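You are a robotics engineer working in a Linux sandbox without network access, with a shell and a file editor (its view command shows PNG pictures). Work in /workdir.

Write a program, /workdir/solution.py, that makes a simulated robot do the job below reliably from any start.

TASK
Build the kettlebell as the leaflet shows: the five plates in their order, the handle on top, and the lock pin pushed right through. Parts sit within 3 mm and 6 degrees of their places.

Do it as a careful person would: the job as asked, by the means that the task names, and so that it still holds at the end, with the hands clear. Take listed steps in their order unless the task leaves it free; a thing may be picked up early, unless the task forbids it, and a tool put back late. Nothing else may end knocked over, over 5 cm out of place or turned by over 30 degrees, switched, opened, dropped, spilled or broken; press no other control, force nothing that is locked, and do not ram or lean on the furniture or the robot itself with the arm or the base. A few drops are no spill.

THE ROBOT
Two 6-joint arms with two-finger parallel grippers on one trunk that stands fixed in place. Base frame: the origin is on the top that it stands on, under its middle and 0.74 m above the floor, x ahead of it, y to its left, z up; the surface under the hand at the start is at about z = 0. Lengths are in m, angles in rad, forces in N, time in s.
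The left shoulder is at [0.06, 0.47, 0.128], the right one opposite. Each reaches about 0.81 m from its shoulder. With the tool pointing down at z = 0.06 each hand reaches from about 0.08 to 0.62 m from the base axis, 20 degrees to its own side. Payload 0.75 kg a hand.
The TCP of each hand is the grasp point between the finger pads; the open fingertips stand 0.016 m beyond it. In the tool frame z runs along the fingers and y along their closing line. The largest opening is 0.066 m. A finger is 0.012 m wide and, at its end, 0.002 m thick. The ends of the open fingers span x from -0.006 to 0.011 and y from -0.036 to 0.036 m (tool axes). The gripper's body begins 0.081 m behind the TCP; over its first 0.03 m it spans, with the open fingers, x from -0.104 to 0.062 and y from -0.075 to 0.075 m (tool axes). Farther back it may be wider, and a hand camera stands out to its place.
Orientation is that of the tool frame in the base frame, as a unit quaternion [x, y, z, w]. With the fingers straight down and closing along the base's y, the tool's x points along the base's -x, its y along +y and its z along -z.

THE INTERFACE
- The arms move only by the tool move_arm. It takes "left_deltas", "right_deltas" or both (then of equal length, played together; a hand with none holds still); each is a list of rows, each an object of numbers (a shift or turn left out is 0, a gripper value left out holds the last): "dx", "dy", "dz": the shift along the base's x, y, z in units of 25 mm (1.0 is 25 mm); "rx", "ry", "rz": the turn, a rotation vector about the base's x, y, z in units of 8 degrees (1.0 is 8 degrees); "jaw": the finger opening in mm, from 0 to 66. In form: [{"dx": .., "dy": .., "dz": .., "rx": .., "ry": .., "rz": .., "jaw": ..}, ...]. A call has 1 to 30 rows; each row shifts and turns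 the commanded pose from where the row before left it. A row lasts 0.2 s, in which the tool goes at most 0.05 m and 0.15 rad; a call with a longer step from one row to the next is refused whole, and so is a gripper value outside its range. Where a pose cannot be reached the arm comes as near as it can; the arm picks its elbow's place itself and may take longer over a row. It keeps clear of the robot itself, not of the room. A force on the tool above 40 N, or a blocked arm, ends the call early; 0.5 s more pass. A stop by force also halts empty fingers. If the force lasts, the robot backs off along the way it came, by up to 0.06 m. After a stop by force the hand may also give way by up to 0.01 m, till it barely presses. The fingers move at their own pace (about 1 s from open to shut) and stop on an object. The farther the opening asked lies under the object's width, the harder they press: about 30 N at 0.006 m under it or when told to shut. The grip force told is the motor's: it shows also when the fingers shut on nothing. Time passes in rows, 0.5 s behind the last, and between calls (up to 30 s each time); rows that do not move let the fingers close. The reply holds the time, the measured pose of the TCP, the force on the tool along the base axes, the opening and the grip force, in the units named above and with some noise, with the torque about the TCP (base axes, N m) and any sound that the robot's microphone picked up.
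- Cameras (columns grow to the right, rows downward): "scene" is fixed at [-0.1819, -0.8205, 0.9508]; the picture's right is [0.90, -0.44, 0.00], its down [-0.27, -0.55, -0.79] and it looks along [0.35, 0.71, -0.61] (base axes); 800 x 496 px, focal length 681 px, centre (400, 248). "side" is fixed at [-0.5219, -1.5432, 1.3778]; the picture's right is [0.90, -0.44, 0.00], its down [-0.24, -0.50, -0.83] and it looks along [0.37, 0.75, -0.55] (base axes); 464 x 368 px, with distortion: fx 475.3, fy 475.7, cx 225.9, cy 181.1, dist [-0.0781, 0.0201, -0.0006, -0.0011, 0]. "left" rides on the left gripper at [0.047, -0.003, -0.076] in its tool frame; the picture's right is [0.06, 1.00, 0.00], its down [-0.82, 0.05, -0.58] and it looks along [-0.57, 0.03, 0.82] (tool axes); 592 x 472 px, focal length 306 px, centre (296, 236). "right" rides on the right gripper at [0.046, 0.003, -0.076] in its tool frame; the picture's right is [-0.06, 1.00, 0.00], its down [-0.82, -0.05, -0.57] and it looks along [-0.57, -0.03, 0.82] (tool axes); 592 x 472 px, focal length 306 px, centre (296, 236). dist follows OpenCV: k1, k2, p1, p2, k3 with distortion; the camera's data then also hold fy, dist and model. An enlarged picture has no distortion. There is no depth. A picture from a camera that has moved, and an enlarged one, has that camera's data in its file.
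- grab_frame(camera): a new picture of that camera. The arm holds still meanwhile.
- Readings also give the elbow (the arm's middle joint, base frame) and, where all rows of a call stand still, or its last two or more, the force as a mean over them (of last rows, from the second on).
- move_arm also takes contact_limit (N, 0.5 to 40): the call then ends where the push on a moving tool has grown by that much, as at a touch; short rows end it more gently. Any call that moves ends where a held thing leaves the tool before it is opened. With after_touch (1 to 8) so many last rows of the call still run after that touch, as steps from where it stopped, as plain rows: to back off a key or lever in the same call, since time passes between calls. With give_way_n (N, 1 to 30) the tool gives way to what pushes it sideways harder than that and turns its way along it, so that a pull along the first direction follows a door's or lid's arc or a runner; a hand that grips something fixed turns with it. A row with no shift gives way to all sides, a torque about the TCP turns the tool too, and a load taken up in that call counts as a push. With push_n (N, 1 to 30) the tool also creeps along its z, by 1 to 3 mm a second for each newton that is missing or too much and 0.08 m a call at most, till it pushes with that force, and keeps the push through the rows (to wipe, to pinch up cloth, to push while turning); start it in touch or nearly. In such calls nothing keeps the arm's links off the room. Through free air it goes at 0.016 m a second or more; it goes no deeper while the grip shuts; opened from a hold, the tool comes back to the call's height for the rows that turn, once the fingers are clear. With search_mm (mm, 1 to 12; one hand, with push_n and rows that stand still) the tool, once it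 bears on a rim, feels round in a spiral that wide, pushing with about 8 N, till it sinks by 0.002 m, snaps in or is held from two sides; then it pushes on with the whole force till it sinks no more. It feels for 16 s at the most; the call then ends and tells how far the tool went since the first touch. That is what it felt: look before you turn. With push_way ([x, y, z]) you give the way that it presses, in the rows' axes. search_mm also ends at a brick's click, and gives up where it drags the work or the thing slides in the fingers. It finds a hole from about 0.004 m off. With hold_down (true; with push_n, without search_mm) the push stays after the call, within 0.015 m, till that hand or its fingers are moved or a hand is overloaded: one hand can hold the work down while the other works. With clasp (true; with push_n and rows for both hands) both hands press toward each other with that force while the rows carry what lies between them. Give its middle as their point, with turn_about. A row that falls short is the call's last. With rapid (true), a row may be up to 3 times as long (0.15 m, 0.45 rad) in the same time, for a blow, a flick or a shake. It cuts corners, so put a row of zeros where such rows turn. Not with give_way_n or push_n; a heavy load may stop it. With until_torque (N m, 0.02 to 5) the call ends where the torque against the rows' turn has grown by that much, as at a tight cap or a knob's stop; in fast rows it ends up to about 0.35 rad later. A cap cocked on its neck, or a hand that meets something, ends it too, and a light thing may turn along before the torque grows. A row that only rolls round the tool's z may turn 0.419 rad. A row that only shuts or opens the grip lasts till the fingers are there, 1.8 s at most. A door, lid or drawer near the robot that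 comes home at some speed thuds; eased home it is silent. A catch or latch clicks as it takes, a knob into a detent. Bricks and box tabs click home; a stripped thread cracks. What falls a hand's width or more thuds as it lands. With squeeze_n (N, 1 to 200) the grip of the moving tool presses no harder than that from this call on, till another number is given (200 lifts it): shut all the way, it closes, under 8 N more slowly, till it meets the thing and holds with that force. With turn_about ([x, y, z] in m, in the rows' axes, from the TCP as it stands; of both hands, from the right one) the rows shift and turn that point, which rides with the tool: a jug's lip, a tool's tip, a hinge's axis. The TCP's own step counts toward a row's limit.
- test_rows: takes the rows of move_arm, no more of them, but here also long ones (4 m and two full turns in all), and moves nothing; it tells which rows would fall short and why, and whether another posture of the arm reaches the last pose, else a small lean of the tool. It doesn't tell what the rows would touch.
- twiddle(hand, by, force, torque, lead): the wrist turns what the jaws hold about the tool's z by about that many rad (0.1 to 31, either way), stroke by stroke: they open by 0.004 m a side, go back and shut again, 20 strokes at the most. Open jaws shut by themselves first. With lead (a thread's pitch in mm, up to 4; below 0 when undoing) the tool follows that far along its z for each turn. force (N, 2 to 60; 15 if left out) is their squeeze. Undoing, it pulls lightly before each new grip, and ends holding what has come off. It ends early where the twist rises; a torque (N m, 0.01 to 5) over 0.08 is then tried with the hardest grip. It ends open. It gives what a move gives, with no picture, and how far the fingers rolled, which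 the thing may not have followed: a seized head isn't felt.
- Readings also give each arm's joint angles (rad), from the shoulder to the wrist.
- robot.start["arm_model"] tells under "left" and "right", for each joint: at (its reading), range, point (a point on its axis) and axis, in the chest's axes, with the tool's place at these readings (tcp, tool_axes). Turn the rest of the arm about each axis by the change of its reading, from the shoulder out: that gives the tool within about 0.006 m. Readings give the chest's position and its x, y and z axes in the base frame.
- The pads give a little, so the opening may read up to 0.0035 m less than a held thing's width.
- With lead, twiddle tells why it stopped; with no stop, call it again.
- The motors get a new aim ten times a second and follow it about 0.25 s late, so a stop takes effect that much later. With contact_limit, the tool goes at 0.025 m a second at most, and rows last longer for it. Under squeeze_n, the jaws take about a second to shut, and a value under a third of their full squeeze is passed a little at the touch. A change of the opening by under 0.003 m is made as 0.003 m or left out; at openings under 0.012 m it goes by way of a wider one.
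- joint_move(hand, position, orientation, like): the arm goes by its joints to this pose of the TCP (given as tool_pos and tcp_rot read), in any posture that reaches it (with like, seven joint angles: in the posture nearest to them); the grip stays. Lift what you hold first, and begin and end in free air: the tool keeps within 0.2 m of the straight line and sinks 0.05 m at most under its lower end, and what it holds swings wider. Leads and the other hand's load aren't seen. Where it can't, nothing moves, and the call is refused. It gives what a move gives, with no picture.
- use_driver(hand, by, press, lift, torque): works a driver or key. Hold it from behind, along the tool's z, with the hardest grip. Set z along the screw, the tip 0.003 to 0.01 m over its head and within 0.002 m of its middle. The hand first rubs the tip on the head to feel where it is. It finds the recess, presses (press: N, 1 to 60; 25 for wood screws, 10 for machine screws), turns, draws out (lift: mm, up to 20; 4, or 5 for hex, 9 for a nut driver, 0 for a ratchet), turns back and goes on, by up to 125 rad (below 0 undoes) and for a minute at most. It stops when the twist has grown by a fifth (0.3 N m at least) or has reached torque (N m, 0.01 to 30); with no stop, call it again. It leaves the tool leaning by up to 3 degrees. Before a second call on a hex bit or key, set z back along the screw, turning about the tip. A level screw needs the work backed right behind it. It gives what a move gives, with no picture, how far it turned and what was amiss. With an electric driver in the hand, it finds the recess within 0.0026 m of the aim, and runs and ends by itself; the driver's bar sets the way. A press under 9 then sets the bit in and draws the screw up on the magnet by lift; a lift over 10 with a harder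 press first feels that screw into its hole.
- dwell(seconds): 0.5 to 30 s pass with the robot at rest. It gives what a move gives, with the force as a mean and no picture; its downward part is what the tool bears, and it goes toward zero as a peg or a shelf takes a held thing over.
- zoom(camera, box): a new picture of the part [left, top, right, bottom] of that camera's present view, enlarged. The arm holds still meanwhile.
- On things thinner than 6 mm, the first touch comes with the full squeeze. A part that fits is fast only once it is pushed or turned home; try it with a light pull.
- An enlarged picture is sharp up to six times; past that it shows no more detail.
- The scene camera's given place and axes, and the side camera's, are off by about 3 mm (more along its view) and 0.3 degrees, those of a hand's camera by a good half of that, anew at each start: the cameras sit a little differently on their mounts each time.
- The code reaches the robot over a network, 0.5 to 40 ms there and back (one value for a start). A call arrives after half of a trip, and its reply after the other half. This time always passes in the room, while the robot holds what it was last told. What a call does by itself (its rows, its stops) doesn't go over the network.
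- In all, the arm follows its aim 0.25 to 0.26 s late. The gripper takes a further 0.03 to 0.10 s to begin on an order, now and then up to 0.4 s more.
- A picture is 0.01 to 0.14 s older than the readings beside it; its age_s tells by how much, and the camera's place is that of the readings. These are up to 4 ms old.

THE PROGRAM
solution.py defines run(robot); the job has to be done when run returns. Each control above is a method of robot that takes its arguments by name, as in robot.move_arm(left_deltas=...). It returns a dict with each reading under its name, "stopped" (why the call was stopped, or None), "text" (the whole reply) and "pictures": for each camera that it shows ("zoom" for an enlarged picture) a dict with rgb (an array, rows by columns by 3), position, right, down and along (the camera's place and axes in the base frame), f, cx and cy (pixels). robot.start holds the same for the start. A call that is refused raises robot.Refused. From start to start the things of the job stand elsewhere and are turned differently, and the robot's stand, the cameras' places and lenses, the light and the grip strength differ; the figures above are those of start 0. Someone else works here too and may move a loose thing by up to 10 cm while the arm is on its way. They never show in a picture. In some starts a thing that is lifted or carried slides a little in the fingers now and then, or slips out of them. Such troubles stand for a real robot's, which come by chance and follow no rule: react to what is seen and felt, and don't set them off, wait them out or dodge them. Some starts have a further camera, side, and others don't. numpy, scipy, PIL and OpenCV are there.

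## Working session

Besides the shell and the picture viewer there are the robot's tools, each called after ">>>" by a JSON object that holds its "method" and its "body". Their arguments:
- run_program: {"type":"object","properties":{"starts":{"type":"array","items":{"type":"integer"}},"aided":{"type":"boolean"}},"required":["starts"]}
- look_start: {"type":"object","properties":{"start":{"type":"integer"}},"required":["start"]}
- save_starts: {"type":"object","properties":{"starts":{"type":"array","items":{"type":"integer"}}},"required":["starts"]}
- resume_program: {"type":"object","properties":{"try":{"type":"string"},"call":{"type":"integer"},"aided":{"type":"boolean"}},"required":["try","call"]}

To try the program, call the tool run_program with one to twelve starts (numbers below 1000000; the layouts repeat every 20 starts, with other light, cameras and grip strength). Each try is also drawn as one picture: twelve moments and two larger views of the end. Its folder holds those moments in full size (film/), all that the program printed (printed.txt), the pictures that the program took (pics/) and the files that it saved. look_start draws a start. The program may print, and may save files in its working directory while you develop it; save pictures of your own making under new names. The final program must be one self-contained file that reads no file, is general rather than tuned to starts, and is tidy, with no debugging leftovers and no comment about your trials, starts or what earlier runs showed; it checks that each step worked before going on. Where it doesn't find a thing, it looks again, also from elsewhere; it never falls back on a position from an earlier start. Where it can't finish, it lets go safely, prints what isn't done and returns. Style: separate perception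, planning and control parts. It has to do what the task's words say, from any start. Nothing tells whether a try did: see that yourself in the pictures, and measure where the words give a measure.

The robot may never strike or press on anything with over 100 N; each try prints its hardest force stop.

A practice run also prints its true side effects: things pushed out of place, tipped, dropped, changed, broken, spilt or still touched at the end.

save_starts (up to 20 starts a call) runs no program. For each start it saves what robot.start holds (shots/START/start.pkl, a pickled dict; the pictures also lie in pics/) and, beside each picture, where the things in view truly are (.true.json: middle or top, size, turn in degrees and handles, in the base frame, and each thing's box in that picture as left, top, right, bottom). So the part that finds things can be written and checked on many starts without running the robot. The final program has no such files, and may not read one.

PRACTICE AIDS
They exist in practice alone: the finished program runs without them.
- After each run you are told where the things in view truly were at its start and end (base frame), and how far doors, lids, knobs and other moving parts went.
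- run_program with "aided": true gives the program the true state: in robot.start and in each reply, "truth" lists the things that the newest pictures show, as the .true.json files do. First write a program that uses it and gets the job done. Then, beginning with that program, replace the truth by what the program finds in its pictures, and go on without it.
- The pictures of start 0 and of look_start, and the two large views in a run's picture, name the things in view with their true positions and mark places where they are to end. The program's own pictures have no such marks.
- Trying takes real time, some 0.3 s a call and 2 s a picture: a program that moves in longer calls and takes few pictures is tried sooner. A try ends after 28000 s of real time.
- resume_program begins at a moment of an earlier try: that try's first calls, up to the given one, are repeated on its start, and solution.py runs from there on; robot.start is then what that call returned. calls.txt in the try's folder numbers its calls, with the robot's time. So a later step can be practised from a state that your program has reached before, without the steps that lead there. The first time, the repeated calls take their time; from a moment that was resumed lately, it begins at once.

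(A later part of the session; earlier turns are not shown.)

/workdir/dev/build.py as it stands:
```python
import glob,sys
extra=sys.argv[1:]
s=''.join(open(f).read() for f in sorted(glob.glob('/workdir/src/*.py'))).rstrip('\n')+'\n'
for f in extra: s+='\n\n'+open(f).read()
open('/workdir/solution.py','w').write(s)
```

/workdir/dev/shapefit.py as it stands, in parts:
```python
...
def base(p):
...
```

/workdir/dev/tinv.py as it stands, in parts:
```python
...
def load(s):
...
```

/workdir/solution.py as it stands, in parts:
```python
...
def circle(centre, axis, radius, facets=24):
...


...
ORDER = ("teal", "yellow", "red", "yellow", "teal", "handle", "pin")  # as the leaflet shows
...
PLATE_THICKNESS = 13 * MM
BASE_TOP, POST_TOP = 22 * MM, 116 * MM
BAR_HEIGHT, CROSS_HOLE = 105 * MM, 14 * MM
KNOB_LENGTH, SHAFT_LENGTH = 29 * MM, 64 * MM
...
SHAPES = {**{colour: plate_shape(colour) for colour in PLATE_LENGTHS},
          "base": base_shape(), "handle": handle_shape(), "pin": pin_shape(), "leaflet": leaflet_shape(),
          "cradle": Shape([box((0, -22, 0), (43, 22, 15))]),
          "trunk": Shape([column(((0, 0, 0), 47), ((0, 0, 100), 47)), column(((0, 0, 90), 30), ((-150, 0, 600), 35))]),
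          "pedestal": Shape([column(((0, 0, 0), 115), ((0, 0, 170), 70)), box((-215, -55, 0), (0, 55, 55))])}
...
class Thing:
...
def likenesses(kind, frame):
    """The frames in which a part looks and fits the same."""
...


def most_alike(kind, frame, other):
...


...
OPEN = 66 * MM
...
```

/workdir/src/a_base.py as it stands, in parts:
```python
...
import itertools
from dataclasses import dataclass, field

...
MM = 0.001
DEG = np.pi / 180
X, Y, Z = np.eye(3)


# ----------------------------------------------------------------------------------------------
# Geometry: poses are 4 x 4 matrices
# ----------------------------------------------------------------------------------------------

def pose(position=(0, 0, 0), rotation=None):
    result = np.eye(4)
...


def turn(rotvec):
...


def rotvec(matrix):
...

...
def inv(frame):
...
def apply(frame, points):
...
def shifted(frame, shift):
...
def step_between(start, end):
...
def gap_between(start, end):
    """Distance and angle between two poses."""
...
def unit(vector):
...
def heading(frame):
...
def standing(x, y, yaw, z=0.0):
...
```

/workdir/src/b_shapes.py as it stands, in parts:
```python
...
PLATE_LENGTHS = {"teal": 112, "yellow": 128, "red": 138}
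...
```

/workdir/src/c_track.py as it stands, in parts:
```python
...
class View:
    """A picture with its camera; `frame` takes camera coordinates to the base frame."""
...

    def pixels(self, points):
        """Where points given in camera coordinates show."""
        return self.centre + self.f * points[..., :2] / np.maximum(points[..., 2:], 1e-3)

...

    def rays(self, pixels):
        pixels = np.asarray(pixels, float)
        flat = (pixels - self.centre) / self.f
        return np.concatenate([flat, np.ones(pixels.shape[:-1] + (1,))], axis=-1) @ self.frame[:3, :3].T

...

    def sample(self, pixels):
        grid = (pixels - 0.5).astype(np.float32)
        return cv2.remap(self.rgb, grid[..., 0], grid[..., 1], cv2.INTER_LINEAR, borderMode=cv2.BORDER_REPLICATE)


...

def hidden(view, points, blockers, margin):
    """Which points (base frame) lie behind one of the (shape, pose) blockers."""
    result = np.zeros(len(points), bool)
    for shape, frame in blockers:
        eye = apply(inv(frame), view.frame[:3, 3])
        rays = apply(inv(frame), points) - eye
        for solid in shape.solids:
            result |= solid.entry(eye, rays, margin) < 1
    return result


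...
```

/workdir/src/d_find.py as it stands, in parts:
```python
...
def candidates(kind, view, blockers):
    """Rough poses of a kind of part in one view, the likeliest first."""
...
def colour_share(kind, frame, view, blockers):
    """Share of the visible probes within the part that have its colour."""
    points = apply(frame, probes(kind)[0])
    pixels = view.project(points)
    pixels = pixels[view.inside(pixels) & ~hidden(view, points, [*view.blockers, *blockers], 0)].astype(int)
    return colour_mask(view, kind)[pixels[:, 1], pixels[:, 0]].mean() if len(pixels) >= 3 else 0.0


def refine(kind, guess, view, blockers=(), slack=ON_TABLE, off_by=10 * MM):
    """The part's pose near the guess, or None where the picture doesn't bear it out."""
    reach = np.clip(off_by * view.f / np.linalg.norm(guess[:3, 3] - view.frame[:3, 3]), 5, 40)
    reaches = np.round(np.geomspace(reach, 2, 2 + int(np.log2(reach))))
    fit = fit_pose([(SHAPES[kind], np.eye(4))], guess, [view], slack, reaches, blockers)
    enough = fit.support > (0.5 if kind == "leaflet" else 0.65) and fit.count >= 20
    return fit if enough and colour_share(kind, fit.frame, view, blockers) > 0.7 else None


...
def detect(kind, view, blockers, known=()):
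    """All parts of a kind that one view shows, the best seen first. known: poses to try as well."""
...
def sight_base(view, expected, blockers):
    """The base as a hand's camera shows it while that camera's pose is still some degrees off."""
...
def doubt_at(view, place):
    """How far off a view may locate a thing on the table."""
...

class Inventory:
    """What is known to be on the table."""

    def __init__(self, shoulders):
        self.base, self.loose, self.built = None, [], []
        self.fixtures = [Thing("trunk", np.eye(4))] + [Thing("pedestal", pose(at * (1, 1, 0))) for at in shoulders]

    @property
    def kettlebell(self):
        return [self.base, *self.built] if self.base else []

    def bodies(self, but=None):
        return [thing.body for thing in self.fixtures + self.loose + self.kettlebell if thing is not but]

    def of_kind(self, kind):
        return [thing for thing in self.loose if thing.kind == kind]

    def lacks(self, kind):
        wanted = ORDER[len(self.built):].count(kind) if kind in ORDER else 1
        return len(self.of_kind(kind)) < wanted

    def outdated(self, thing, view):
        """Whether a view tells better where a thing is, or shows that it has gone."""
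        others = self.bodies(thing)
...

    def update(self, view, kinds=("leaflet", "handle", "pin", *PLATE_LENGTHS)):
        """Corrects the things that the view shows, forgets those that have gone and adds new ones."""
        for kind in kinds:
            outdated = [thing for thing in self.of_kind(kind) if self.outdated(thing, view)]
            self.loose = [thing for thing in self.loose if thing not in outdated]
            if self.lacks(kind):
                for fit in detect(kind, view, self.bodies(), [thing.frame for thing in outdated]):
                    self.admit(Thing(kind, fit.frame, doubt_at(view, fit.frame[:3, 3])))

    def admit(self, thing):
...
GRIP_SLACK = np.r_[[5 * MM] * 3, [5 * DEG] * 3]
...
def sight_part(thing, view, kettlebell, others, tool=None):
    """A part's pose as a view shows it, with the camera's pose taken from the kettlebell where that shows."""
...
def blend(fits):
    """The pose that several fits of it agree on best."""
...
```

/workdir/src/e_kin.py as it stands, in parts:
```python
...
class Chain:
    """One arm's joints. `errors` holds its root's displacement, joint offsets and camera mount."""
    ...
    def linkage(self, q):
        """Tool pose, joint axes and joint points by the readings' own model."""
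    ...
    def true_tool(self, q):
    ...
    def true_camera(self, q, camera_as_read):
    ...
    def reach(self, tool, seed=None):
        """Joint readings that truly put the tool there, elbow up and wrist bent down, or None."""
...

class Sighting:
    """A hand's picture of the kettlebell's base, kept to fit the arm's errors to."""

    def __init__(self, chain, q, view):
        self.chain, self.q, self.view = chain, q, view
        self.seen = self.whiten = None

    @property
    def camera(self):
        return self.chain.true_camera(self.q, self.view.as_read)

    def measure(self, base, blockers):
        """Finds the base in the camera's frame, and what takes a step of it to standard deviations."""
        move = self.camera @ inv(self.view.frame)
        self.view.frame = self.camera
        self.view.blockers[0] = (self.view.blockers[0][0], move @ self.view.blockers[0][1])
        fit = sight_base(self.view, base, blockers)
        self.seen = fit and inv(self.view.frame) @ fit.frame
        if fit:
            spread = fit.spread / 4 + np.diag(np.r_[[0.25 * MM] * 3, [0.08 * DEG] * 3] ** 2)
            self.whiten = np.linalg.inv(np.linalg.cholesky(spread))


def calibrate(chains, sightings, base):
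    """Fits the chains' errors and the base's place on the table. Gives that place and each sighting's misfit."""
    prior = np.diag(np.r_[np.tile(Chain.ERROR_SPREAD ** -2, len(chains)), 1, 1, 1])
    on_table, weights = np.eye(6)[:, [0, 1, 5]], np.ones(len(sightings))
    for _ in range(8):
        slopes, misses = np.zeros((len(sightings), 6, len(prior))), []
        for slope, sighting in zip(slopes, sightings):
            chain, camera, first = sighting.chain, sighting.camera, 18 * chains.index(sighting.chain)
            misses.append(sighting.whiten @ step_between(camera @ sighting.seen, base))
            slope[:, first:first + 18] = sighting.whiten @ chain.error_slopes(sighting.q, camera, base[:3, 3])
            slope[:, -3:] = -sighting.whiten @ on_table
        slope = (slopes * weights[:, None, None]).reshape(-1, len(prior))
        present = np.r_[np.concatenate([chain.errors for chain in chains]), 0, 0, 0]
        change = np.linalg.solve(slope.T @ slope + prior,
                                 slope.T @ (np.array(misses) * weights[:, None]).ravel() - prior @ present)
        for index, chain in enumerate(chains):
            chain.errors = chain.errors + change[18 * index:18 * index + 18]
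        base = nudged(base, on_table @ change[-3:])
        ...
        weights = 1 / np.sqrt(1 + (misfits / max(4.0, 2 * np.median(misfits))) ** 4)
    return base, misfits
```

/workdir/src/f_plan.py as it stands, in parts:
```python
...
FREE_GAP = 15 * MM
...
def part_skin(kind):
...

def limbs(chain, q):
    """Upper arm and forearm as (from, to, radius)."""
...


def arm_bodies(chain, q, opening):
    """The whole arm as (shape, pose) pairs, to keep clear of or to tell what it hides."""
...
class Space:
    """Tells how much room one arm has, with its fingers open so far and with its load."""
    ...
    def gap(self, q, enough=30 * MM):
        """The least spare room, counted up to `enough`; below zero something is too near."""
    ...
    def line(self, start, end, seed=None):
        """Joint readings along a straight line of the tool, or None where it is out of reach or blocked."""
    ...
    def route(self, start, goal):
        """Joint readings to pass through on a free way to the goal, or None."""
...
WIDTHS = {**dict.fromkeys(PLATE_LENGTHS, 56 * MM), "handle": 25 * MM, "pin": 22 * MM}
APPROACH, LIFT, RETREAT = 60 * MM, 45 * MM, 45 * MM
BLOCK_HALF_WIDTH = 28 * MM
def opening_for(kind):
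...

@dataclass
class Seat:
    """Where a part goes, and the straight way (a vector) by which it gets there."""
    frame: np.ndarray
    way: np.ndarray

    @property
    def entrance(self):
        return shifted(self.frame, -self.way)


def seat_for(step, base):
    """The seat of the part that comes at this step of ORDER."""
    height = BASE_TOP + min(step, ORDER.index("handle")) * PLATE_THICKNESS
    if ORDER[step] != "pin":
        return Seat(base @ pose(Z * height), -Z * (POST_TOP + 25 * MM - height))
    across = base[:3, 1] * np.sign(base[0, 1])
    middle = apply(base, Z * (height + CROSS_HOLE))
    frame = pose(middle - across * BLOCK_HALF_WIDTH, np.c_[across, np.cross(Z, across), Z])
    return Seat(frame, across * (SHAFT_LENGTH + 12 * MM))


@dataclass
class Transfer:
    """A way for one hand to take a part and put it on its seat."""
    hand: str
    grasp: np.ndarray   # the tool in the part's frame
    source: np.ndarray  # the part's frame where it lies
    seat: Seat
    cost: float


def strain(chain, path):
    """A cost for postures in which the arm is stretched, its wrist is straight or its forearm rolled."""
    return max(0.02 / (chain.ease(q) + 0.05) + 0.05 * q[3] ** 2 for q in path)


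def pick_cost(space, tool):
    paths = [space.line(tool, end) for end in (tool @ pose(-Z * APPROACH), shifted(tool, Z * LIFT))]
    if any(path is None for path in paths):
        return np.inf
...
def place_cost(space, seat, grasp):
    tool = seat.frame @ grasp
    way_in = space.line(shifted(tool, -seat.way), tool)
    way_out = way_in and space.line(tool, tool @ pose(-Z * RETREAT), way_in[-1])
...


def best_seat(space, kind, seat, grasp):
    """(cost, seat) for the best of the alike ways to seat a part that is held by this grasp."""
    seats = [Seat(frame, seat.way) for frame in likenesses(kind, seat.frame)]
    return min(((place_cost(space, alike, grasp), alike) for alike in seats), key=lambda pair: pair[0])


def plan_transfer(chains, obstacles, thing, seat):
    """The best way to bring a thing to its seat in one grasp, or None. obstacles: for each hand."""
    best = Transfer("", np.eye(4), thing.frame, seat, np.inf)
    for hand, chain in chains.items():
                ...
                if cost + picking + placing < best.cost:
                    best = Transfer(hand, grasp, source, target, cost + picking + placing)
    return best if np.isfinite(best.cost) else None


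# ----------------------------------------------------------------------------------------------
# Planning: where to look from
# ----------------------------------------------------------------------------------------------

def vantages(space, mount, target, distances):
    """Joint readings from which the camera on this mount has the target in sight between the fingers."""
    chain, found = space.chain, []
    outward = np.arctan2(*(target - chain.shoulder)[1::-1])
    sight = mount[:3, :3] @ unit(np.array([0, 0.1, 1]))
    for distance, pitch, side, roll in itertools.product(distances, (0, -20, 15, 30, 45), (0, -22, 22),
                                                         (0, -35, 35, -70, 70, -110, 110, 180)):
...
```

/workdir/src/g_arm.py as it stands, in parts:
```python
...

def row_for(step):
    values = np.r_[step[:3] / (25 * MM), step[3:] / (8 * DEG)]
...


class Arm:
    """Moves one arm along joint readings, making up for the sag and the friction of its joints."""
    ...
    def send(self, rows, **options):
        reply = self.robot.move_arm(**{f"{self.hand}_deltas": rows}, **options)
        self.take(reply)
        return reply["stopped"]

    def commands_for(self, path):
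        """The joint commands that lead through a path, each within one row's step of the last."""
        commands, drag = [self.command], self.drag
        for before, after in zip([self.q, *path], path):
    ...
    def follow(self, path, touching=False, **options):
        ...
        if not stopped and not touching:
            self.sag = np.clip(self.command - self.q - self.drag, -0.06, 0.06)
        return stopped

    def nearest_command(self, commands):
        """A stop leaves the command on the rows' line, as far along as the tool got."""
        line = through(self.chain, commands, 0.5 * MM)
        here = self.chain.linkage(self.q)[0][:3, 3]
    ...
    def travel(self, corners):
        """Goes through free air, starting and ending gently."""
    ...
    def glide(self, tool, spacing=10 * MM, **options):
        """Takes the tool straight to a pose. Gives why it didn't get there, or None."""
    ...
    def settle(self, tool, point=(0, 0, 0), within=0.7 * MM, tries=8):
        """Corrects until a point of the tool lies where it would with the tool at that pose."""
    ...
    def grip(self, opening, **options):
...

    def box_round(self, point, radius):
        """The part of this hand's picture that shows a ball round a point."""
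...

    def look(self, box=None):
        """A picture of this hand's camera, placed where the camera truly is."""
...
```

```bash
cd /workdir && export OMP_NUM_THREADS=1 && python3 - <<'EOF'
p='src/f_plan.py'; s=open(p).read()
old=s[s.index('@dataclass\nclass Seat:'):s.index('def strain(')]
new='''@dataclass
class Seat:
    """Where a part goes. It gets there along `way`, by a run-up and then `depth` along the post or hole."""
    frame: np.ndarray
    way: np.ndarray
    depth: float
    run_up: float

    def before(self, distance):
        return shifted(self.frame, -self.way * distance)

    @property
    def entrance(self):
        return self.before(self.depth + self.run_up)

    def remaining(self, frame):
        return (self.frame[:3, 3] - frame[:3, 3]) @ self.way

    def guides(self, frame):
        """Whether a part at that pose is already on the post or in the hole."""
        remaining = self.remaining(frame)
        return remaining < self.depth - 2 * MM and gap_between(self.before(remaining), frame)[0] < 8 * MM

    def nearest(self, kind, frame):
        """This seat, turned as near to a part's pose as the part's symmetry allows."""
        if kind == "pin":
            axis = np.cross(frame[:3, 0], self.frame[:3, 0])
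            swing = unit(axis) * np.arctan2(np.linalg.norm(axis), frame[:3, 0] @ self.frame[:3, 0])
            return replace(self, frame=pose(self.frame[:3, 3], turn(swing) @ frame[:3, :3]))
        return replace(self, frame=most_alike(kind, self.frame, frame))


def seat_for(step, base):
    """The seat of the part that comes at this step of ORDER."""
    height = BASE_TOP + min(step, ORDER.index("handle")) * PLATE_THICKNESS
    if ORDER[step] != "pin":
        return Seat(base @ pose(Z * height), -Z, POST_TOP - height, 25 * MM)
    across = base[:3, 1] * np.sign(base[0, 1])
    middle = apply(base, Z * (height + CROSS_HOLE))
    frame = pose(middle - across * BLOCK_HALF_WIDTH, np.c_[across, np.cross(Z, across), Z])
    return Seat(frame, across, SHAFT_LENGTH, 12 * MM)


def spare_seats(kind, near, obstacles):
    """Free places on the table for a part: those near a point and between the arms first."""
    solids = [(solid, inv(frame)) for shape, frame in obstacles for solid in shape.solids]
    places = [np.array([x, y, 0]) for x in np.arange(0.14, 0.5, 0.03) for y in np.arange(-0.36, 0.37, 0.03)]
    rest = pose(Z * 11 * MM) if kind == "pin" else np.eye(4)
    for place in sorted(places, key=lambda place: np.linalg.norm(place - near) + 2 * abs(place[1])):
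        for yaw in np.array([0, 90, 45, -45]) * DEG:
            frame = standing(*place[:2], yaw) @ rest
            points = apply(frame, part_skin(kind))
            if all(solid.distance(apply(into, points)).min() > 35 * MM for solid, into in solids):
                yield Seat(frame, -Z, 0.0, LIFT)


@dataclass
class Transfer:
    """A way for one hand to take a part and put it on a seat."""
    hand: str
    thing: Thing
    source: np.ndarray  # the part's frame where it lies
    grasp: np.ndarray   # the tool in that frame
    seat: Seat
    cost: float


'''
s=s.replace(old,new)
s=s.replace('way_in = space.line(shifted(tool, -seat.way), tool)','way_in = space.line(seat.entrance @ grasp, tool)')
s=s.replace('seats = [Seat(frame, seat.way) for frame in likenesses(kind, seat.frame)]','seats = [replace(seat, frame=frame) for frame in likenesses(kind, seat.frame)]')
s=s.replace('best = Transfer("", np.eye(4), thing.frame, seat, np.inf)','best = Transfer("", thing, thing.frame, np.eye(4), seat, np.inf)')
s=s.replace('best = Transfer(hand, grasp, source, target, cost + picking + placing)','best = Transfer(hand, thing, source, grasp, target, cost + picking + placing)')
s=s.replace('''    return best if np.isfinite(best.cost) else None

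''','''    return best if np.isfinite(best.cost) else None


def plan_relay(chains, obstacles, thing, seat):
    """A transfer to a free place from which another grasp or the other hand gets the thing to its seat."""
    around = [body for bodies in obstacles.values() for body in bodies]
    for spare in itertools.islice(spare_seats(thing.kind, thing.place, around), 0, 120, 3):
        first = plan_transfer(chains, obstacles, thing, spare)
        if first and plan_transfer(chains, obstacles, Thing(thing.kind, spare.frame), seat):
            return first
    return None

''')
s+='''

def most_varied(postures, count):
    """Some of the postures, as unlike each other as they can be."""
    scaled, chosen = np.array(postures) * (3, 3, 3, 1.5, 1.5, 0.7), [0]
    while len(chosen) < min(count, len(postures)):
        chosen.append(int(cdist(scaled, scaled[chosen]).min(axis=1).argmax()))
    return [postures[index] for index in chosen]


def best_vantages(space, mount, points, blockers, distances, elevation):
    """Vantages on some points, those first that look down at that angle and have least in the way."""
    target = points.mean(axis=0)

    def cost(q):
        eye = apply(space.chain.true_tool(q), mount[:3, 3])
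        steepness = np.arcsin(unit(eye - target)[2])
        return (abs(steepness - elevation) + 0.1 * abs(q[5]) + 0.3 * abs(q[3]) + np.linalg.norm(eye - target)
                + 2 * hidden(eye, points, blockers, 0).mean())
    return sorted(vantages(space, mount, target, distances), key=cost)
'''
open(p,'w').write(s)

p='src/a_base.py'; s=open(p).read()
s=s.replace('from dataclasses import dataclass, field','from dataclasses import dataclass, field, replace')
s=s.replace('''X, Y, Z = np.eye(3)
''','''X, Y, Z = np.eye(3)
import sys  # dev
np.set_printoptions(precision=1, suppress=True, linewidth=250)  # dev
LOG = []  # dev
def log(*a): print(*a, file=LOG[0] if LOG else sys.stdout)  # dev
def six(T): return np.r_[T[:3, 3] * 1000, np.degrees(rotvec(T))]  # dev
def st6(s): return np.r_[s[:3] * 1000, np.degrees(s[3:])]  # dev
''')
open(p,'w').write(s)

p='src/c_track.py'; s=open(p).read()
s=s.replace('''def hidden(view, points, blockers, margin):
    """Which points (base frame) lie behind one of the (shape, pose) blockers."""
    result = np.zeros(len(points), bool)
    for shape, frame in blockers:
        eye = apply(inv(frame), view.frame[:3, 3])
''','''def hidden(viewpoint, points, blockers, margin):
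    """Which points (base frame) lie behind one of the (shape, pose) blockers."""
    result = np.zeros(len(points), bool)
    for shape, frame in blockers:
        eye = apply(inv(frame), viewpoint)
''')
s=s.replace('hidden(view, ','hidden(view.eye, ')
s=s.replace('''    def pixels(self, points):''','''    @property
    def eye(self):
        return self.frame[:3, 3]

    def pixels(self, points):''')
old=s[s.index('    def rays(self, pixels):'):s.index('    def sample(')]
s=s.replace(old,'')
open(p,'w').write(s)
p='src/d_find.py'; s=open(p).read()
s=s.replace('hidden(view, ','hidden(view.eye, ').replace('view.frame[:3, 3]','view.eye')
open(p,'w').write(s)

p='src/g_arm.py'; s=open(p).read()
s=s.replace('''def row_for(step):''','''class Setback(Exception):
    """A step didn't work; a fresh look and another try may mend it."""


def row_for(step):''')
s=s.replace('''    @property
    def bodies(self):
        carried = [] if self.load is None else [(SHAPES[self.load.kind], self.tool @ self.load.frame)]
        return arm_bodies(self.chain, self.q, self.opening) + carried
''','''    @property
    def held(self):
        """The load, in the base frame."""
        return Thing(self.load.kind, self.tool @ self.load.frame)

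    @property
    def bodies(self):
        return arm_bodies(self.chain, self.q, self.opening)
''')
s=s.replace('''        self.take(reply)
        return reply["stopped"]
''','''        self.take(reply)
        if reply["stopped"]: log('    STOP', self.hand, reply["t"], reply["stopped"], self.force, self.opening)  # dev
        if 'ound' in reply["text"] or 'hear' in reply["text"]: log('    TEXT', [l for l in reply["text"].split('\\n') if 'ound' in l or 'hear' in l])  # dev
        return reply["stopped"]
''')
s=s.replace('''            self.sag = np.clip(self.command - self.q - self.drag, -0.06, 0.06)
        return stopped
''','''            self.sag = np.clip(self.command - self.q - self.drag, -0.06, 0.06)
        if self.load is not None and self.opening < WIDTHS[self.load.kind] - 8 * MM:
            kind, self.load = self.load.kind, None
            raise Setback(f"the {kind} part slipped out of the {self.hand} hand")
        return stopped
''')
old=s[s.index('    def box_round('):s.index('    def look(')]
new='''    def box_round(self, points):
        """The part of this hand's picture that shows these points."""
        camera = self.chain.true_camera(self.q, self.chain.linkage(self.q)[0] @ self.mount)
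        pixels, size = self.lens.pixels(apply(inv(camera), points)), self.lens.size
        half = size / 2 * np.clip(((np.ptp(pixels, axis=0) + 24) / size).max(), 1 / 6, 1)
        middle = np.clip((pixels.min(axis=0) + pixels.max(axis=0)) / 2, half, size - half)
        return [int(value) for value in np.r_[middle - half, middle + half]]

'''
s=s.replace(old,new)
open(p,'w').write(s)
EOF
cat > src/h_bench.py <<'EOF'


# ----------------------------------------------------------------------------------------------
# Control: both arms at the table, getting about and looking
# ----------------------------------------------------------------------------------------------

REST = np.array([0.25, -0.45, 1.7, 0.0, 1.7, 0.0])
CLOSE_LOOK = 8 * MM


class Bench:
    """Takes the arms round each other and the things, and keeps the inventory up to date."""

    def __init__(self, robot):
        self.robot = robot
        self.arms = {hand: Arm(robot, hand) for hand in ("left", "right")}
        self.chains = {hand: arm.chain for hand, arm in self.arms.items()}
        self.stock = Inventory([chain.shoulder for chain in self.chains.values()])
        self.scene_error = np.zeros(3)

    def other(self, arm):
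        return self.arms["right" if arm.hand == "left" else "left"]

    def nearest_first(self, place):
        return sorted(self.arms.values(), key=lambda arm: np.linalg.norm(arm.chain.shoulder - place))

    def space(self, arm, extra=()):
        other = self.other(arm)
        obstacles = [*self.stock.bodies(), *other.bodies, *([other.held.body] if other.load else []), *extra]
        return Space(arm.chain, obstacles, arm.opening, arm.load)

    def go(self, arm, goals):
        """Travels to the first of some postures to which there is a free way."""
        space = self.space(arm)
        way = next(filter(None, (space.route(arm.q, q) for q in goals if q is not None)), None)
        if way is None:
            raise Setback(f"the {arm.hand} arm finds no free way")
        if arm.travel(way):
            raise Setback(f"the {arm.hand} arm was stopped on its way")

    def park(self, *arms):
        for arm in sorted(arms or self.arms.values(), key=lambda arm: -arm.tool[2, 3]):
            if np.abs(arm.q - REST).max() > 0.1:
                self.go(arm, [REST])

    def look(self, arm, points=None):
        view = arm.look(None if points is None else arm.box_round(points))
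        view.blockers += self.other(arm).bodies
        return view

    def look_from_afar(self):
        view = View(self.robot.grab_frame(camera="scene")["pictures"]["scene"])
        view.frame = shifted(view.frame, -self.scene_error)
        view.blockers = [body for arm in self.arms.values() for body in arm.bodies]
        return view

    def look_at(self, place, distances=(0.27, 0.34), elevation=75 * DEG):
        """A view of a place on the table from the nearer hand that gets there, or None."""
        points = place * (1, 1, 0) + circle(Z * 15 * MM, Z, 30 * MM, 8)
        for arm in self.nearest_first(place):
            self.park(self.other(arm))
            choice = best_vantages(self.space(arm), arm.mount, points, [t.body for t in self.stock.kettlebell],
                                   distances, elevation)
            if choice:
                self.go(arm, choice[:3])
                return self.look(arm)
        return None

    def sweep(self, near):
        """Views of the whole table: from afar, then from the hands, beginning near a place."""
        self.park()
        yield self.look_from_afar()
        places = [np.array([x, y, 0]) for x in (0.1, 0.28, 0.46) for y in (-0.36, -0.12, 0.12, 0.36)]
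        for place in [near, *sorted(places, key=lambda place: np.linalg.norm(place - near))]:
            view = self.look_at(place, (0.38, 0.45))
            if view:
                yield view

    def find_base(self):
        for view in self.sweep(X * 0.3):
            fits = [sight_base(view, guess, []) for guess in candidates("base", view, self.stock.bodies())]
            fits = [fit for fit in fits if fit]
            if fits:
                frame = max(fits, key=lambda fit: fit.support * np.sqrt(fit.count)).frame
                return Thing("base", standing(*frame[:2, 3], heading(frame)))
        raise Setback("the kettlebell's base is nowhere to be seen")

    def take_bearings(self):
        """Finds the base, learns each arm's errors from views of it, and then finds the other things."""
        stock, chains, sightings = self.stock, list(self.chains.values()), []
        stock.base, stock.loose = None, []
        stock.base = base = self.find_base()
        stock.loose = [Thing("fence", pose(X * (base.place[0] + 0.14)))]
        for arm in self.arms.values():
            self.park(self.other(arm))
            choice = vantages(self.space(arm), arm.mount, apply(base.frame, Z * 0.04), (0.2, 0.26, 0.33, 0.4))
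            for q in most_varied(choice, 7) if choice else ():
                if self.space(arm).route(arm.q, q):
                    self.go(arm, [q])
                    sightings.append(Sighting(arm.chain, self.look(arm), arm.q))
                    sightings[-1].measure(base.frame)
                    base.frame = calibrate(chains, sightings, base.frame)
        for sighting in sightings:
            sighting.measure(base.frame)
        base.frame = calibrate(chains, sightings, base.frame)
        if any(sum(s.chain is chain and s.seen is not None for s in sightings) < 3 for chain in chains):
            raise Setback("the hands' cameras don't show the base well enough")
        self.park()
        scene = self.look_from_afar()
        fit = refine("base", base.frame, scene, slack=np.r_[[20 * MM] * 3, [0.2 * DEG] * 3], off_by=30 * MM)
        if fit:
            self.scene_error += fit.frame[:3, 3] - base.place
            scene.frame = shifted(scene.frame, base.place - fit.frame[:3, 3])
        stock.loose = []
        for view in [scene] + [sighting.calibrated_view() for sighting in sightings]:
            stock.update(view)
        log('bearings', six(base.frame), self.scene_error * 1000, [(t.kind, six(t.frame)[[0, 1, 2, 5]], round(t.doubt * 1000)) for t in stock.loose])  # dev

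    def find(self, kind, near):
        """The loose parts of a kind, each looked at from close by."""
        views = self.sweep(near)
        for _ in range(20):
            for thing in self.stock.of_kind(kind):
                if thing.doubt > CLOSE_LOOK and thing in self.stock.loose:
                    self.inspect(thing)
            if self.stock.of_kind(kind):
                return self.stock.of_kind(kind)
            view = next(views, None)
            if view is None:
                break
            self.stock.update(view)
            log('  sweep', [(t.kind, six(t.frame)[[0, 1, 2, 5]]) for t in self.stock.of_kind(kind)])  # dev
        raise Setback(f"the {kind} part is nowhere to be seen")

    def inspect(self, thing):
        view = self.look_at(thing.place)
        if view:
            self.stock.loose.remove(thing)
            for fit in detect(thing.kind, view, self.stock.bodies(), [thing.frame]):
                self.stock.admit(Thing(thing.kind, fit.frame, doubt_at(view, fit.frame[:3, 3])))
            self.stock.update(view)
            log('  inspect', thing.kind, six(thing.frame), [(six(t.frame), round(t.doubt * 1000)) for t in self.stock.of_kind(thing.kind)])  # dev

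    def post_watch(self, arm, seat):
        """Brings the free hand's camera to where it sees the other hand put a part on its seat."""
        watcher, grasp = self.other(arm), inv(arm.load.frame)
        tools = (seat.before(seat.depth) @ grasp, seat.frame @ grasp, seat.frame @ grasp @ pose(-Z * RETREAT))
        postures = [q for q in (arm.chain.reach(tool) for tool in tools) if q is not None]
        working = [body for q in postures for body in arm_bodies(arm.chain, q, OPEN)]
        points = apply(seat.before(seat.depth), key_points(arm.load.kind))
        blockers = arm_bodies(arm.chain, postures[0], arm.opening) + [t.body for t in self.stock.built]
        choice = best_vantages(self.space(watcher, working), watcher.mount, points, blockers, (0.26, 0.32, 0.38), 24 * DEG)
        if choice:
            self.go(watcher, choice[:5])

    def gauge(self, thing, arm, watched=True):
        """The pose of a part in or just before a hand, from its own camera and the watching one; or None."""
        stock, tool = self.stock, arm.tool if arm.load else None
        others = [other.body for other in stock.loose if other is not thing]
        fits = [sight_part(thing, self.look(arm), stock.kettlebell, others, tool)]
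        if watched:
            guess = Thing(thing.kind, fits[0].frame if fits[0] else thing.frame)
            points = np.vstack([apply(t.frame, part_skin(t.kind)) for t in (guess, stock.base)])
            fits.append(sight_part(guess, self.look(self.other(arm), points), stock.kettlebell, others, tool))
        fits = [fit for fit in fits if fit]
        return blend(fits) if fits else None
EOF
cat > src/i_job.py <<'EOF'


# ----------------------------------------------------------------------------------------------
# Control: the job
# ----------------------------------------------------------------------------------------------

TRIES_PER_PART = 8
SIDE_STEPS = np.array([(0, 0), (0, 0), (0, 0), (1.2, 0), (-1.2, 0), (0, 1.2), (0, -1.2),
                       (1.8, 1.8), (-1.8, -1.8), (1.8, -1.8), (-1.8, 1.8)]) * MM


class Builder:
    """Puts the parts on, one after the other."""

    def __init__(self, robot):
        self.bench = Bench(robot)
        self.stock = self.bench.stock
        self.last_seen = X * 0.3

    def build(self):
        self.persist(self.bench.take_bearings)
        while len(self.stock.built) < len(ORDER):
            self.persist(functools.partial(self.add_part, len(self.stock.built)))
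        self.bench.park()

    def persist(self, action):
        for attempt in range(TRIES_PER_PART):
            try:
                if attempt:
                    self.clear_hands()
                return action()
            except Setback as setback:
                print(f"Setback: {setback}.")
                log(f"SETBACK: {setback}.")  # dev
                last = setback
        raise last

    def add_part(self, step):
        kind, seat = ORDER[step], seat_for(step, self.stock.base.frame)
        log('STEP', step, kind)  # dev
        for _ in range(3):
            plan = self.plan(self.bench.find(kind, self.last_seen), seat)
            arm = self.bench.arms[plan.hand]
            log('  plan', plan.hand, round(plan.cost, 2), 'source', six(plan.source), 'grasp', six(plan.grasp), 'depth', plan.seat.depth)  # dev
            self.take(arm, plan)
            if plan.seat.depth > 0:
                return self.fit(arm, seat)
            self.set_down(arm, [plan.seat])
        raise Setback(f"the {kind} part doesn't get within reach of its seat")

    def plan(self, things, seat):
        bench = self.bench
        for planner in (plan_transfer, plan_relay):
            plans = []
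            for thing in things:
                obstacles = {hand: self.stock.bodies(thing) + arm_bodies(bench.other(arm).chain, REST, OPEN)
                             for hand, arm in bench.arms.items()}
                plans.append(planner(bench.chains, obstacles, thing, seat))
            if any(plans):
                return min(filter(None, plans), key=lambda plan: plan.cost)
        for thing in things:
            thing.doubt = np.inf
        raise Setback(f"no hand can take the {things[0].kind} part as it lies")

    def take(self, arm, plan):
        """Closes in on a part, looking again at each stage, and grips it."""
        bench, thing, source = self.bench, plan.thing, plan.source
        self.last_seen, thing.doubt = thing.place, np.inf
        bench.park(bench.other(arm))
        if abs(arm.opening - opening_for(thing.kind)) > 3 * MM:
            arm.grip(opening_for(thing.kind))
        bench.go(arm, [arm.chain.reach(source @ plan.grasp @ pose(-Z * APPROACH))])
        for stages in ((45 * MM, 28 * MM), (14 * MM, 5 * MM, 0), ()):
            fit = refine(thing.kind, source, bench.look(arm), self.stock.bodies(thing), 2 * GRIP_SLACK, 8 * MM)
            log('    hover', fit and (st6(step_between(source, fit.frame)), round(fit.support, 2), fit.count))  # dev
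            if fit is None or np.any(np.array(gap_between(fit.frame, source)) > ((12 * MM, 12 * DEG) if stages else (4 * MM, 8 * DEG))):
                raise Setback(f"the {thing.kind} part isn't where it was")
            source = fit.frame
            for back in stages:
                stopped = arm.glide(source @ plan.grasp @ pose(-Z * back), 5 * MM, contact_limit=15)
                log('    down', round(back * 1000), st6(step_between(source @ plan.grasp @ pose(-Z * back), arm.tool)), arm.force)  # dev
                if stopped and back > 5 * MM:
                    raise Setback(f"the {arm.hand} hand met something on its way to the {thing.kind} part")
        arm.settle(source @ plan.grasp, within=1.5 * MM, tries=3)
        arm.grip(0)
        log('    grip', arm.opening, st6(step_between(source @ plan.grasp, arm.tool)), arm.force)  # dev
        if abs(arm.opening - WIDTHS[thing.kind] + 1 * MM) > 4 * MM:
            raise Setback(f"the {arm.hand} hand didn't get hold of the {thing.kind} part")
        self.stock.loose.remove(thing)
        arm.load = Thing(thing.kind, inv(arm.tool) @ source)
        if not plan.seat.guides(source):
            arm.glide(shifted(arm.tool, Z * LIFT))
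        self.gauge_load(arm, watched=False)

    def gauge_load(self, arm, watched=True):
        frame = self.bench.gauge(arm.held, arm, watched)
        log('    gauge', None if frame is None else st6(step_between(arm.held.frame, frame)))  # dev
        if frame is not None:
            arm.load.frame = inv(arm.tool) @ frame

    def carry(self, arm, seats):
        """Brings the load to the entrance of the first of some seats that this grasp serves for."""
        kind, bench = arm.load.kind, self.bench
        space = Space(arm.chain, self.stock.bodies() + bench.other(arm).bodies, opening_for(kind))
        for seat in seats:
            cost, seat = best_seat(space, kind, seat, inv(arm.load.frame))
            if np.isfinite(cost):
                bench.go(arm, [arm.chain.reach(seat.entrance @ inv(arm.load.frame))])
                return seat
        raise Setback(f"the {kind} part can't be put down as it is held")

    def fit(self, arm, seat):
        """Puts the load on its seat, lets go and checks that it sits there."""
        kind = arm.load.kind
        seat = seat.nearest(kind, arm.held.frame) if seat.guides(arm.held.frame) else self.carry(arm, [seat])
        self.bench.post_watch(arm, seat)
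        self.insert(arm, seat)
        thing = self.release(arm)
        frame = self.bench.gauge(thing, arm)
        if frame is None:
            raise Setback(f"the {kind} part doesn't show on its seat")
        distance, angle = gap_between(seat.nearest(kind, frame).frame, frame)
        log('  SEATED', kind, st6(step_between(seat.frame, frame)))  # dev
        if distance > 2.3 * MM or angle > 4.5 * DEG:
            raise Setback(f"the {kind} part doesn't sit right")
        self.stock.loose.remove(thing)
        self.stock.built.append(Thing(kind, frame))

    def insert(self, arm, seat):
        """Lines the load up by sight and slides it home; where it catches, draws back and tries again."""
        sideways = np.array([axis for axis in seat.frame[:3, :3].T if abs(axis @ seat.way) < 0.5])
        for side_step in SIDE_STEPS:
            self.gauge_load(arm)
            if self.slide(arm, replace(seat, frame=shifted(seat.frame, side_step @ sideways))):
                return
            back = min(16 * MM, seat.remaining(seat.entrance) - seat.remaining(arm.held.frame))
            arm.glide(shifted(arm.tool, -seat.way * back), 4 * MM, touching=True)
        arm.glide(shifted(arm.tool, -seat.way * (seat.remaining(seat.entrance) - seat.remaining(arm.held.frame))), touching=True)
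        raise Setback(f"the {arm.load.kind} part doesn't go on")

    def slide(self, arm, seat):
        """Moves the load along the seat's way in short steps till something resists. Tells if it is home."""
        aim, free = seat.remaining(arm.held.frame), []
        while aim > -12 * MM:
            clear = aim - seat.depth
            aim -= 4 * MM if clear > -14 * MM or aim < 14 * MM else 10 * MM
            stopped = arm.glide(seat.before(aim) @ inv(arm.load.frame), 3 * MM, touching=clear < 6 * MM)
            if 4 * MM < clear <= 8 * MM:
                self.gauge_load(arm)
                arm.settle(seat.before(aim) @ inv(arm.load.frame), arm.load.frame[:3, 3], 0.8 * MM, 2)
            resistance = -arm.force @ seat.way
            log('    in', round(aim * 1000), round((aim - seat.depth) * 1000), st6(step_between(seat.before(aim), arm.held.frame)), arm.force, arm.opening)  # dev
            if stopped or (len(free) >= 2 and clear < 4 * MM and resistance > np.median(free[-4:]) + (25 if arm.load.kind == 'pin' and aim < 20 * MM else 7)):
                break
            free.append(resistance)
        return seat.remaining(arm.held.frame) < 2.5 * MM

    def release(self, arm):
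        """Eases off, opens the fingers and draws them back. Gives the part, entered as a loose one."""
        arm.glide(arm.tool, touching=True)
        thing, arm.load = replace(arm.held, doubt=np.inf), None
        self.stock.loose.append(thing)
        self.last_seen = thing.place
        arm.grip(opening_for(thing.kind))
        arm.glide(arm.tool @ pose(-Z * RETREAT), 5 * MM)
        return thing

    def set_down(self, arm, seats):
        self.slide(arm, self.carry(arm, seats))
        self.release(arm)

    def clear_hands(self):
        """Puts down what is held and takes both hands away."""
        for arm in self.bench.arms.values():
            if arm.load is not None:
                self.bench.park(self.bench.other(arm))
                self.gauge_load(arm, watched=False)
                spare = spare_seats(arm.load.kind, arm.held.place, self.stock.bodies())
                self.set_down(arm, itertools.islice(spare, 200))
            elif arm.opening < OPEN - 3 * MM:
                arm.grip(min(OPEN, arm.opening + 22 * MM))
            if self.bench.space(arm).gap(arm.q) < FREE_GAP:
                arm.glide(arm.tool @ pose(-Z * RETREAT))
        self.bench.park()


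def run(robot):
    LOG.append(open('out.txt', 'w', buffering=1))  # dev
    builder = Builder(robot)
    try:
        builder.build()
        print("The kettlebell is built.")
    except Setback as setback:
        print(f"Not done: {setback}. Still missing: {', '.join(ORDER[len(builder.stock.built):])}.")
        try:
            builder.clear_hands()
        except Setback as further:
            print(f"The hands aren't clear: {further}.")
EOF
python3 - <<'EOF'
p='/workdir/src/e_kin.py'; s=open(p).read()
old=s[s.index('class Sighting:'):]
new='''class Sighting:
    """A hand's picture of the kettlebell's base, kept to fit the arm's errors to."""

    def __init__(self, chain, view, q):
        self.chain, self.view, self.q = chain, view, q
        self.seen = self.whiten = None

    @property
    def camera(self):
        return self.chain.true_camera(self.q, self.view.as_read)

    def calibrated_view(self):
        fingers, tool = self.view.blockers[0]
        self.view.blockers[0] = (fingers, self.camera @ inv(self.view.frame) @ tool)
        self.view.frame = self.camera
        return self.view

    def measure(self, base):
        """Finds the base in the camera's frame, and what takes a step of it to standard deviations."""
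        fit = sight_base(self.calibrated_view(), base, [])
        self.seen = fit and inv(self.view.frame) @ fit.frame
        if fit:
            spread = fit.spread / 4 + np.diag(np.r_[[0.25 * MM] * 3, [0.08 * DEG] * 3] ** 2)
            self.whiten = np.linalg.inv(np.linalg.cholesky(spread))


def calibrate(chains, sightings, base):
    """Fits the chains' errors and the base's place on the table to the sightings. Gives that place."""
    sightings = [sighting for sighting in sightings if sighting.seen is not None]
    prior = np.diag(np.r_[np.tile(Chain.ERROR_SPREAD ** -2, len(chains)), 1, 1, 1])
    on_table, weights = np.eye(6)[:, [0, 1, 5]], np.ones(len(sightings))
    for _ in range(8 if sightings else 0):
'''+old[old.index('        slopes, misses = np.zeros'):].replace('    return base, misfits','    if sightings: log("    misfits", misfits)  # dev\n    return base')
s=s.replace(old,new); open(p,'w').write(s)
p='/workdir/src/f_plan.py'; s=open(p).read()
s=s.replace('''def limbs(chain, q):''','''def key_points(kind):
    """The points of a part that a watching camera has to see: of the handle, those of its block."""
    points = part_skin(kind)
    return points[points[:, 2] < 30 * MM]


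def limbs(chain, q):''')
open(p,'w').write(s)
EOF
python3 dev/build.py && python3 -c "
import ast;ast.parse(open('solution.py').read())" && python3 -m pyflakes solution.py 2>&1 | head
```

```text
python3.13: No module named pyflakes
```

>>> {"method": "run_program", "body": {"starts": [0]}}

```text
start 0: the program crashed; ended at 275 s after 53 calls; force stops 0; side effects: none; picture: runs/013_start0/film.png
truly, at the start (base frame, m): teal weight plate middle [0.207, 0.142, 0.007], turned -44.0 degrees; yellow weight plate middle [0.327, -0.07, 0.007], turned -118.0 degrees; red weight plate middle [0.49, 0.383, 0.007], turned -165.0 degrees; yellow weight plate middle [0.229, 0.35, 0.007], turned 178.0 degrees; teal weight plate middle [0.165, 0.0, 0.007], turned 24.0 degrees; kettlebell handle middle [0.477, -0.054, 0.06], turned -100.0 degrees; lock pin middle [0.332, -0.2, 0.021], turned -90.0 degrees; kettlebell base middle [0.346, 0.13, 0.058], turned -90.0 degrees; leaflet middle [0.694, 0.149, 0.133], turned -89.0 degrees
truly, at the end (base frame, m): teal weight plate middle [0.207, 0.142, 0.007], turned -44.0 degrees; yellow weight plate middle [0.327, -0.07, 0.007], turned -118.0 degrees; red weight plate middle [0.49, 0.383, 0.007], turned -165.0 degrees; yellow weight plate middle [0.229, 0.35, 0.007], turned 178.0 degrees; teal weight plate middle [0.165, 0.0, 0.007], turned 24.0 degrees; kettlebell handle middle [0.477, -0.054, 0.06], turned -100.0 degrees; lock pin middle [0.332, -0.2, 0.021], turned -90.0 degrees; kettlebell base middle [0.346, 0.13, 0.058], turned -90.0 degrees
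Setback: no hand can take the teal part as it lies.
Traceback (most recent call last):
  File "solution.py", line 1729, in run
    builder.build()
    ~~~~~~~~~~~~~^^
  File "solution.py", line 1561, in build
    self.persist(functools.partial(self.add_part, len(self.stock.built)))
    ~~~~~~~~~~~~^^^^^^^^^^^^^^^^^^^^^^^^^^^^^^^^^^^^^^^^^^^^^^^^^^^^^^^^^
  File "solution.py", line 1569, in persist
    return action()
  File "solution.py", line 1580, in add_part
    plan = self.plan(self.bench.find(kind, self.last_seen), seat)
                     ~~~~~~~~~~~~~~~^^^^^^^^^^^^^^^^^^^^^^
  File "solution.py", line 1497, in find
    self.inspect(thing)
    ~~~~~~~~~~~~^^^^^^^
  File "solution.py", line 1514, in inspect
    log('  inspect', thing.kind, six(thing.frame), [(six(t.frame), round(t.doubt * 1000)) for t in self.stock.of_kind(thing.kind)])  # dev
                                                                   ~~~~~^^^^^^^^^^^^^^^^
OverflowError: cannot convert float infinity to integer
```

```bash
cd /workdir && cat runs/013_start0/out.txt | cut -c1-330; wc -l solution.py
```

```text
    misfits [0.1]
    misfits [0.3 0.6]
    misfits [1.5 2.9 1.7]
    misfits [1.6 3.6 2.7 1.3]
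    misfits [ 0.3  1.9 11.6  0.8  1.2]
    misfits [ 0.9  2.4 10.7  1.2  1.1  2.1]
    misfits [0.8 2.4 9.7 1.1 1.7 2.2 1.9]
    misfits [0.8 2.4 9.7 1.1 1.7 2.2 1.9 0.2]
    misfits [0.8 2.4 9.7 1.1 1.7 2.2 1.9 0.9 1.1]
    misfits [0.8 2.4 9.7 1.1 1.7 2.2 1.9 0.6 1.6 0.6]
    misfits [0.8 2.4 9.7 1.1 1.7 2.2 1.9 0.4 1.6 0.6 1.9]
    misfits [0.8 2.4 9.7 1.1 1.7 2.2 1.9 0.4 1.6 0.6 1.9]
    misfits [0.8 2.4 9.7 1.1 1.7 2.2 1.9 0.9 1.7 1.  1.7 1.6]
    misfits [0.8 2.4 9.7 1.1 1.7 2.2 1.9 0.9 1.8 1.1 1.6 1.6 2.1]
    misfits [0.7 2.2 9.7 1.4 1.7 2.3 2.  0.9 1.8 1.1 1.6 1.6 2.1]
bearings [337.9 135.9   0.    0.    0.   91. ] [10.3 -4.4 -4.3] [('leaflet', array([596.2, 160.7,  -1.3,   1.4]), 39), ('pin', array([ 316.1, -190.3,   17.4,   13.5]), 18), ('handle', array([472.9, -46. ,  -2.3,  81.5]), 6), ('yellow', array([216.1, 354.9,   0.3,  -0.5]), 6), ('red', array([478.7, 398.7,  -4.6,  15.7]), 15), ('t
STEP 0 teal
SETBACK: no hand can take the teal part as it lies.
STEP 0 teal
1736 solution.py
```

```bash
cd /workdir && export OMP_NUM_THREADS=1 && python3 - <<'EOF'
p='src/d_find.py'; s=open(p).read()
s=s.replace('''                for fit in detect(kind, view, self.bodies(), [thing.frame for thing in outdated]):
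                    self.admit(Thing(kind, fit.frame, doubt_at(view, fit.frame[:3, 3])))
''','''                for fit in detect(kind, view, self.bodies(), [thing.frame for thing in outdated]):
                    self.admit(Thing(kind, grounded(kind, fit.frame), doubt_at(view, fit.frame[:3, 3])))
''')
s=s.replace('''class Inventory:''','''def grounded(kind, frame):
    """The pose shifted onto the table, where the part is seen in it or just above it."""
    lowest = min(apply(frame, solid.vertices)[:, 2].min() for solid in SHAPES[kind].solids)
    return shifted(frame, -Z * lowest) if lowest < 7 * MM else frame


class Inventory:''')
s=s.replace('''    def update(self, view, kinds=("leaflet", "handle", "pin", *PLATE_LENGTHS)):
        """Corrects the things that the view shows, forgets those that have gone and adds new ones."""
        for kind in kinds:
            outdated = [thing for thing in self.of_kind(kind) if self.outdated(thing, view)]
''','''    def update(self, view, target=None):
        """Corrects the things that the view shows, forgets those that have gone and adds new ones."""
        for kind in ("leaflet", "handle", "pin", *PLATE_LENGTHS):
            outdated = [thing for thing in self.of_kind(kind) if thing is target or self.outdated(thing, view)]
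''')
open(p,'w').write(s)
p='src/h_bench.py'; s=open(p).read()
s=s.replace('''            self.stock.loose.remove(thing)
            for fit in detect(thing.kind, view, self.stock.bodies(), [thing.frame]):
                self.stock.admit(Thing(thing.kind, fit.frame, doubt_at(view, fit.frame[:3, 3])))
            self.stock.update(view)
''','''            self.stock.update(view, thing)
''')
s=s.replace('round(t.doubt * 1000)','np.round(t.doubt * 1000)')
open(p,'w').write(s)
p='src/e_kin.py'; s=open(p).read()
s=s.replace('if sightings: log("    misfits", misfits)  # dev','if len(sightings) > 12: log("    misfits", misfits)  # dev')
open(p,'w').write(s)
EOF
python3 dev/build.py
```

```text
(no output)
```

>>> {"method": "run_program", "body": {"starts": [0]}}

```text
start 0: the program ran to its end; ended at 1236 s after 547 calls; force stops 0; side effects: none; picture: runs/014_start0/film.png
truly, at the start (base frame, m): teal weight plate middle [0.207, 0.142, 0.007], turned -44.0 degrees; yellow weight plate middle [0.327, -0.07, 0.007], turned -118.0 degrees; red weight plate middle [0.49, 0.383, 0.007], turned -165.0 degrees; yellow weight plate middle [0.229, 0.35, 0.007], turned 178.0 degrees; teal weight plate middle [0.165, 0.0, 0.007], turned 24.0 degrees; kettlebell handle middle [0.477, -0.054, 0.06], turned -100.0 degrees; lock pin middle [0.332, -0.2, 0.021], turned -90.0 degrees; kettlebell base middle [0.346, 0.13, 0.058], turned -90.0 degrees; leaflet middle [0.694, 0.149, 0.133], turned -89.0 degrees
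truly, at the end (base frame, m): teal weight plate middle [0.241, 0.107, 0.007], turned -37.0 degrees; yellow weight plate middle [0.346, 0.13, 0.068], turned 88.0 degrees; red weight plate middle [0.346, 0.13, 0.055], turned 93.0 degrees; yellow weight plate middle [0.347, 0.13, 0.042], turned 90.0 degrees; teal weight plate middle [0.347, 0.13, 0.029], turned 90.0 degrees; kettlebell handle middle [0.477, -0.054, 0.06], turned -100.0 degrees; lock pin middle [0.332, -0.2, 0.02], turned -90.0 degrees; kettlebell base middle [0.346, 0.13, 0.058], turned -90.0 degrees
Setback: the left arm was stopped on its way.
Setback: the yellow part slipped out of the left hand.
Setback: the left hand met something on its way to the yellow part.
Setback: the left hand met something on its way to the yellow part.
Setback: the left hand didn't get hold of the yellow part.
Setback: the teal part isn't where it was.
Setback: the teal part isn't where it was.
Setback: the teal part isn't where it was.
Setback: the teal part isn't where it was.
Setback: the left hand didn't get hold of the teal part.
Setback: the left hand didn't get hold of the teal part.
Setback: the teal part slipped out of the left hand.
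Setback: the teal part isn't where it was.
Not done: the teal part isn't where it was. Still missing: teal, handle, pin.
```

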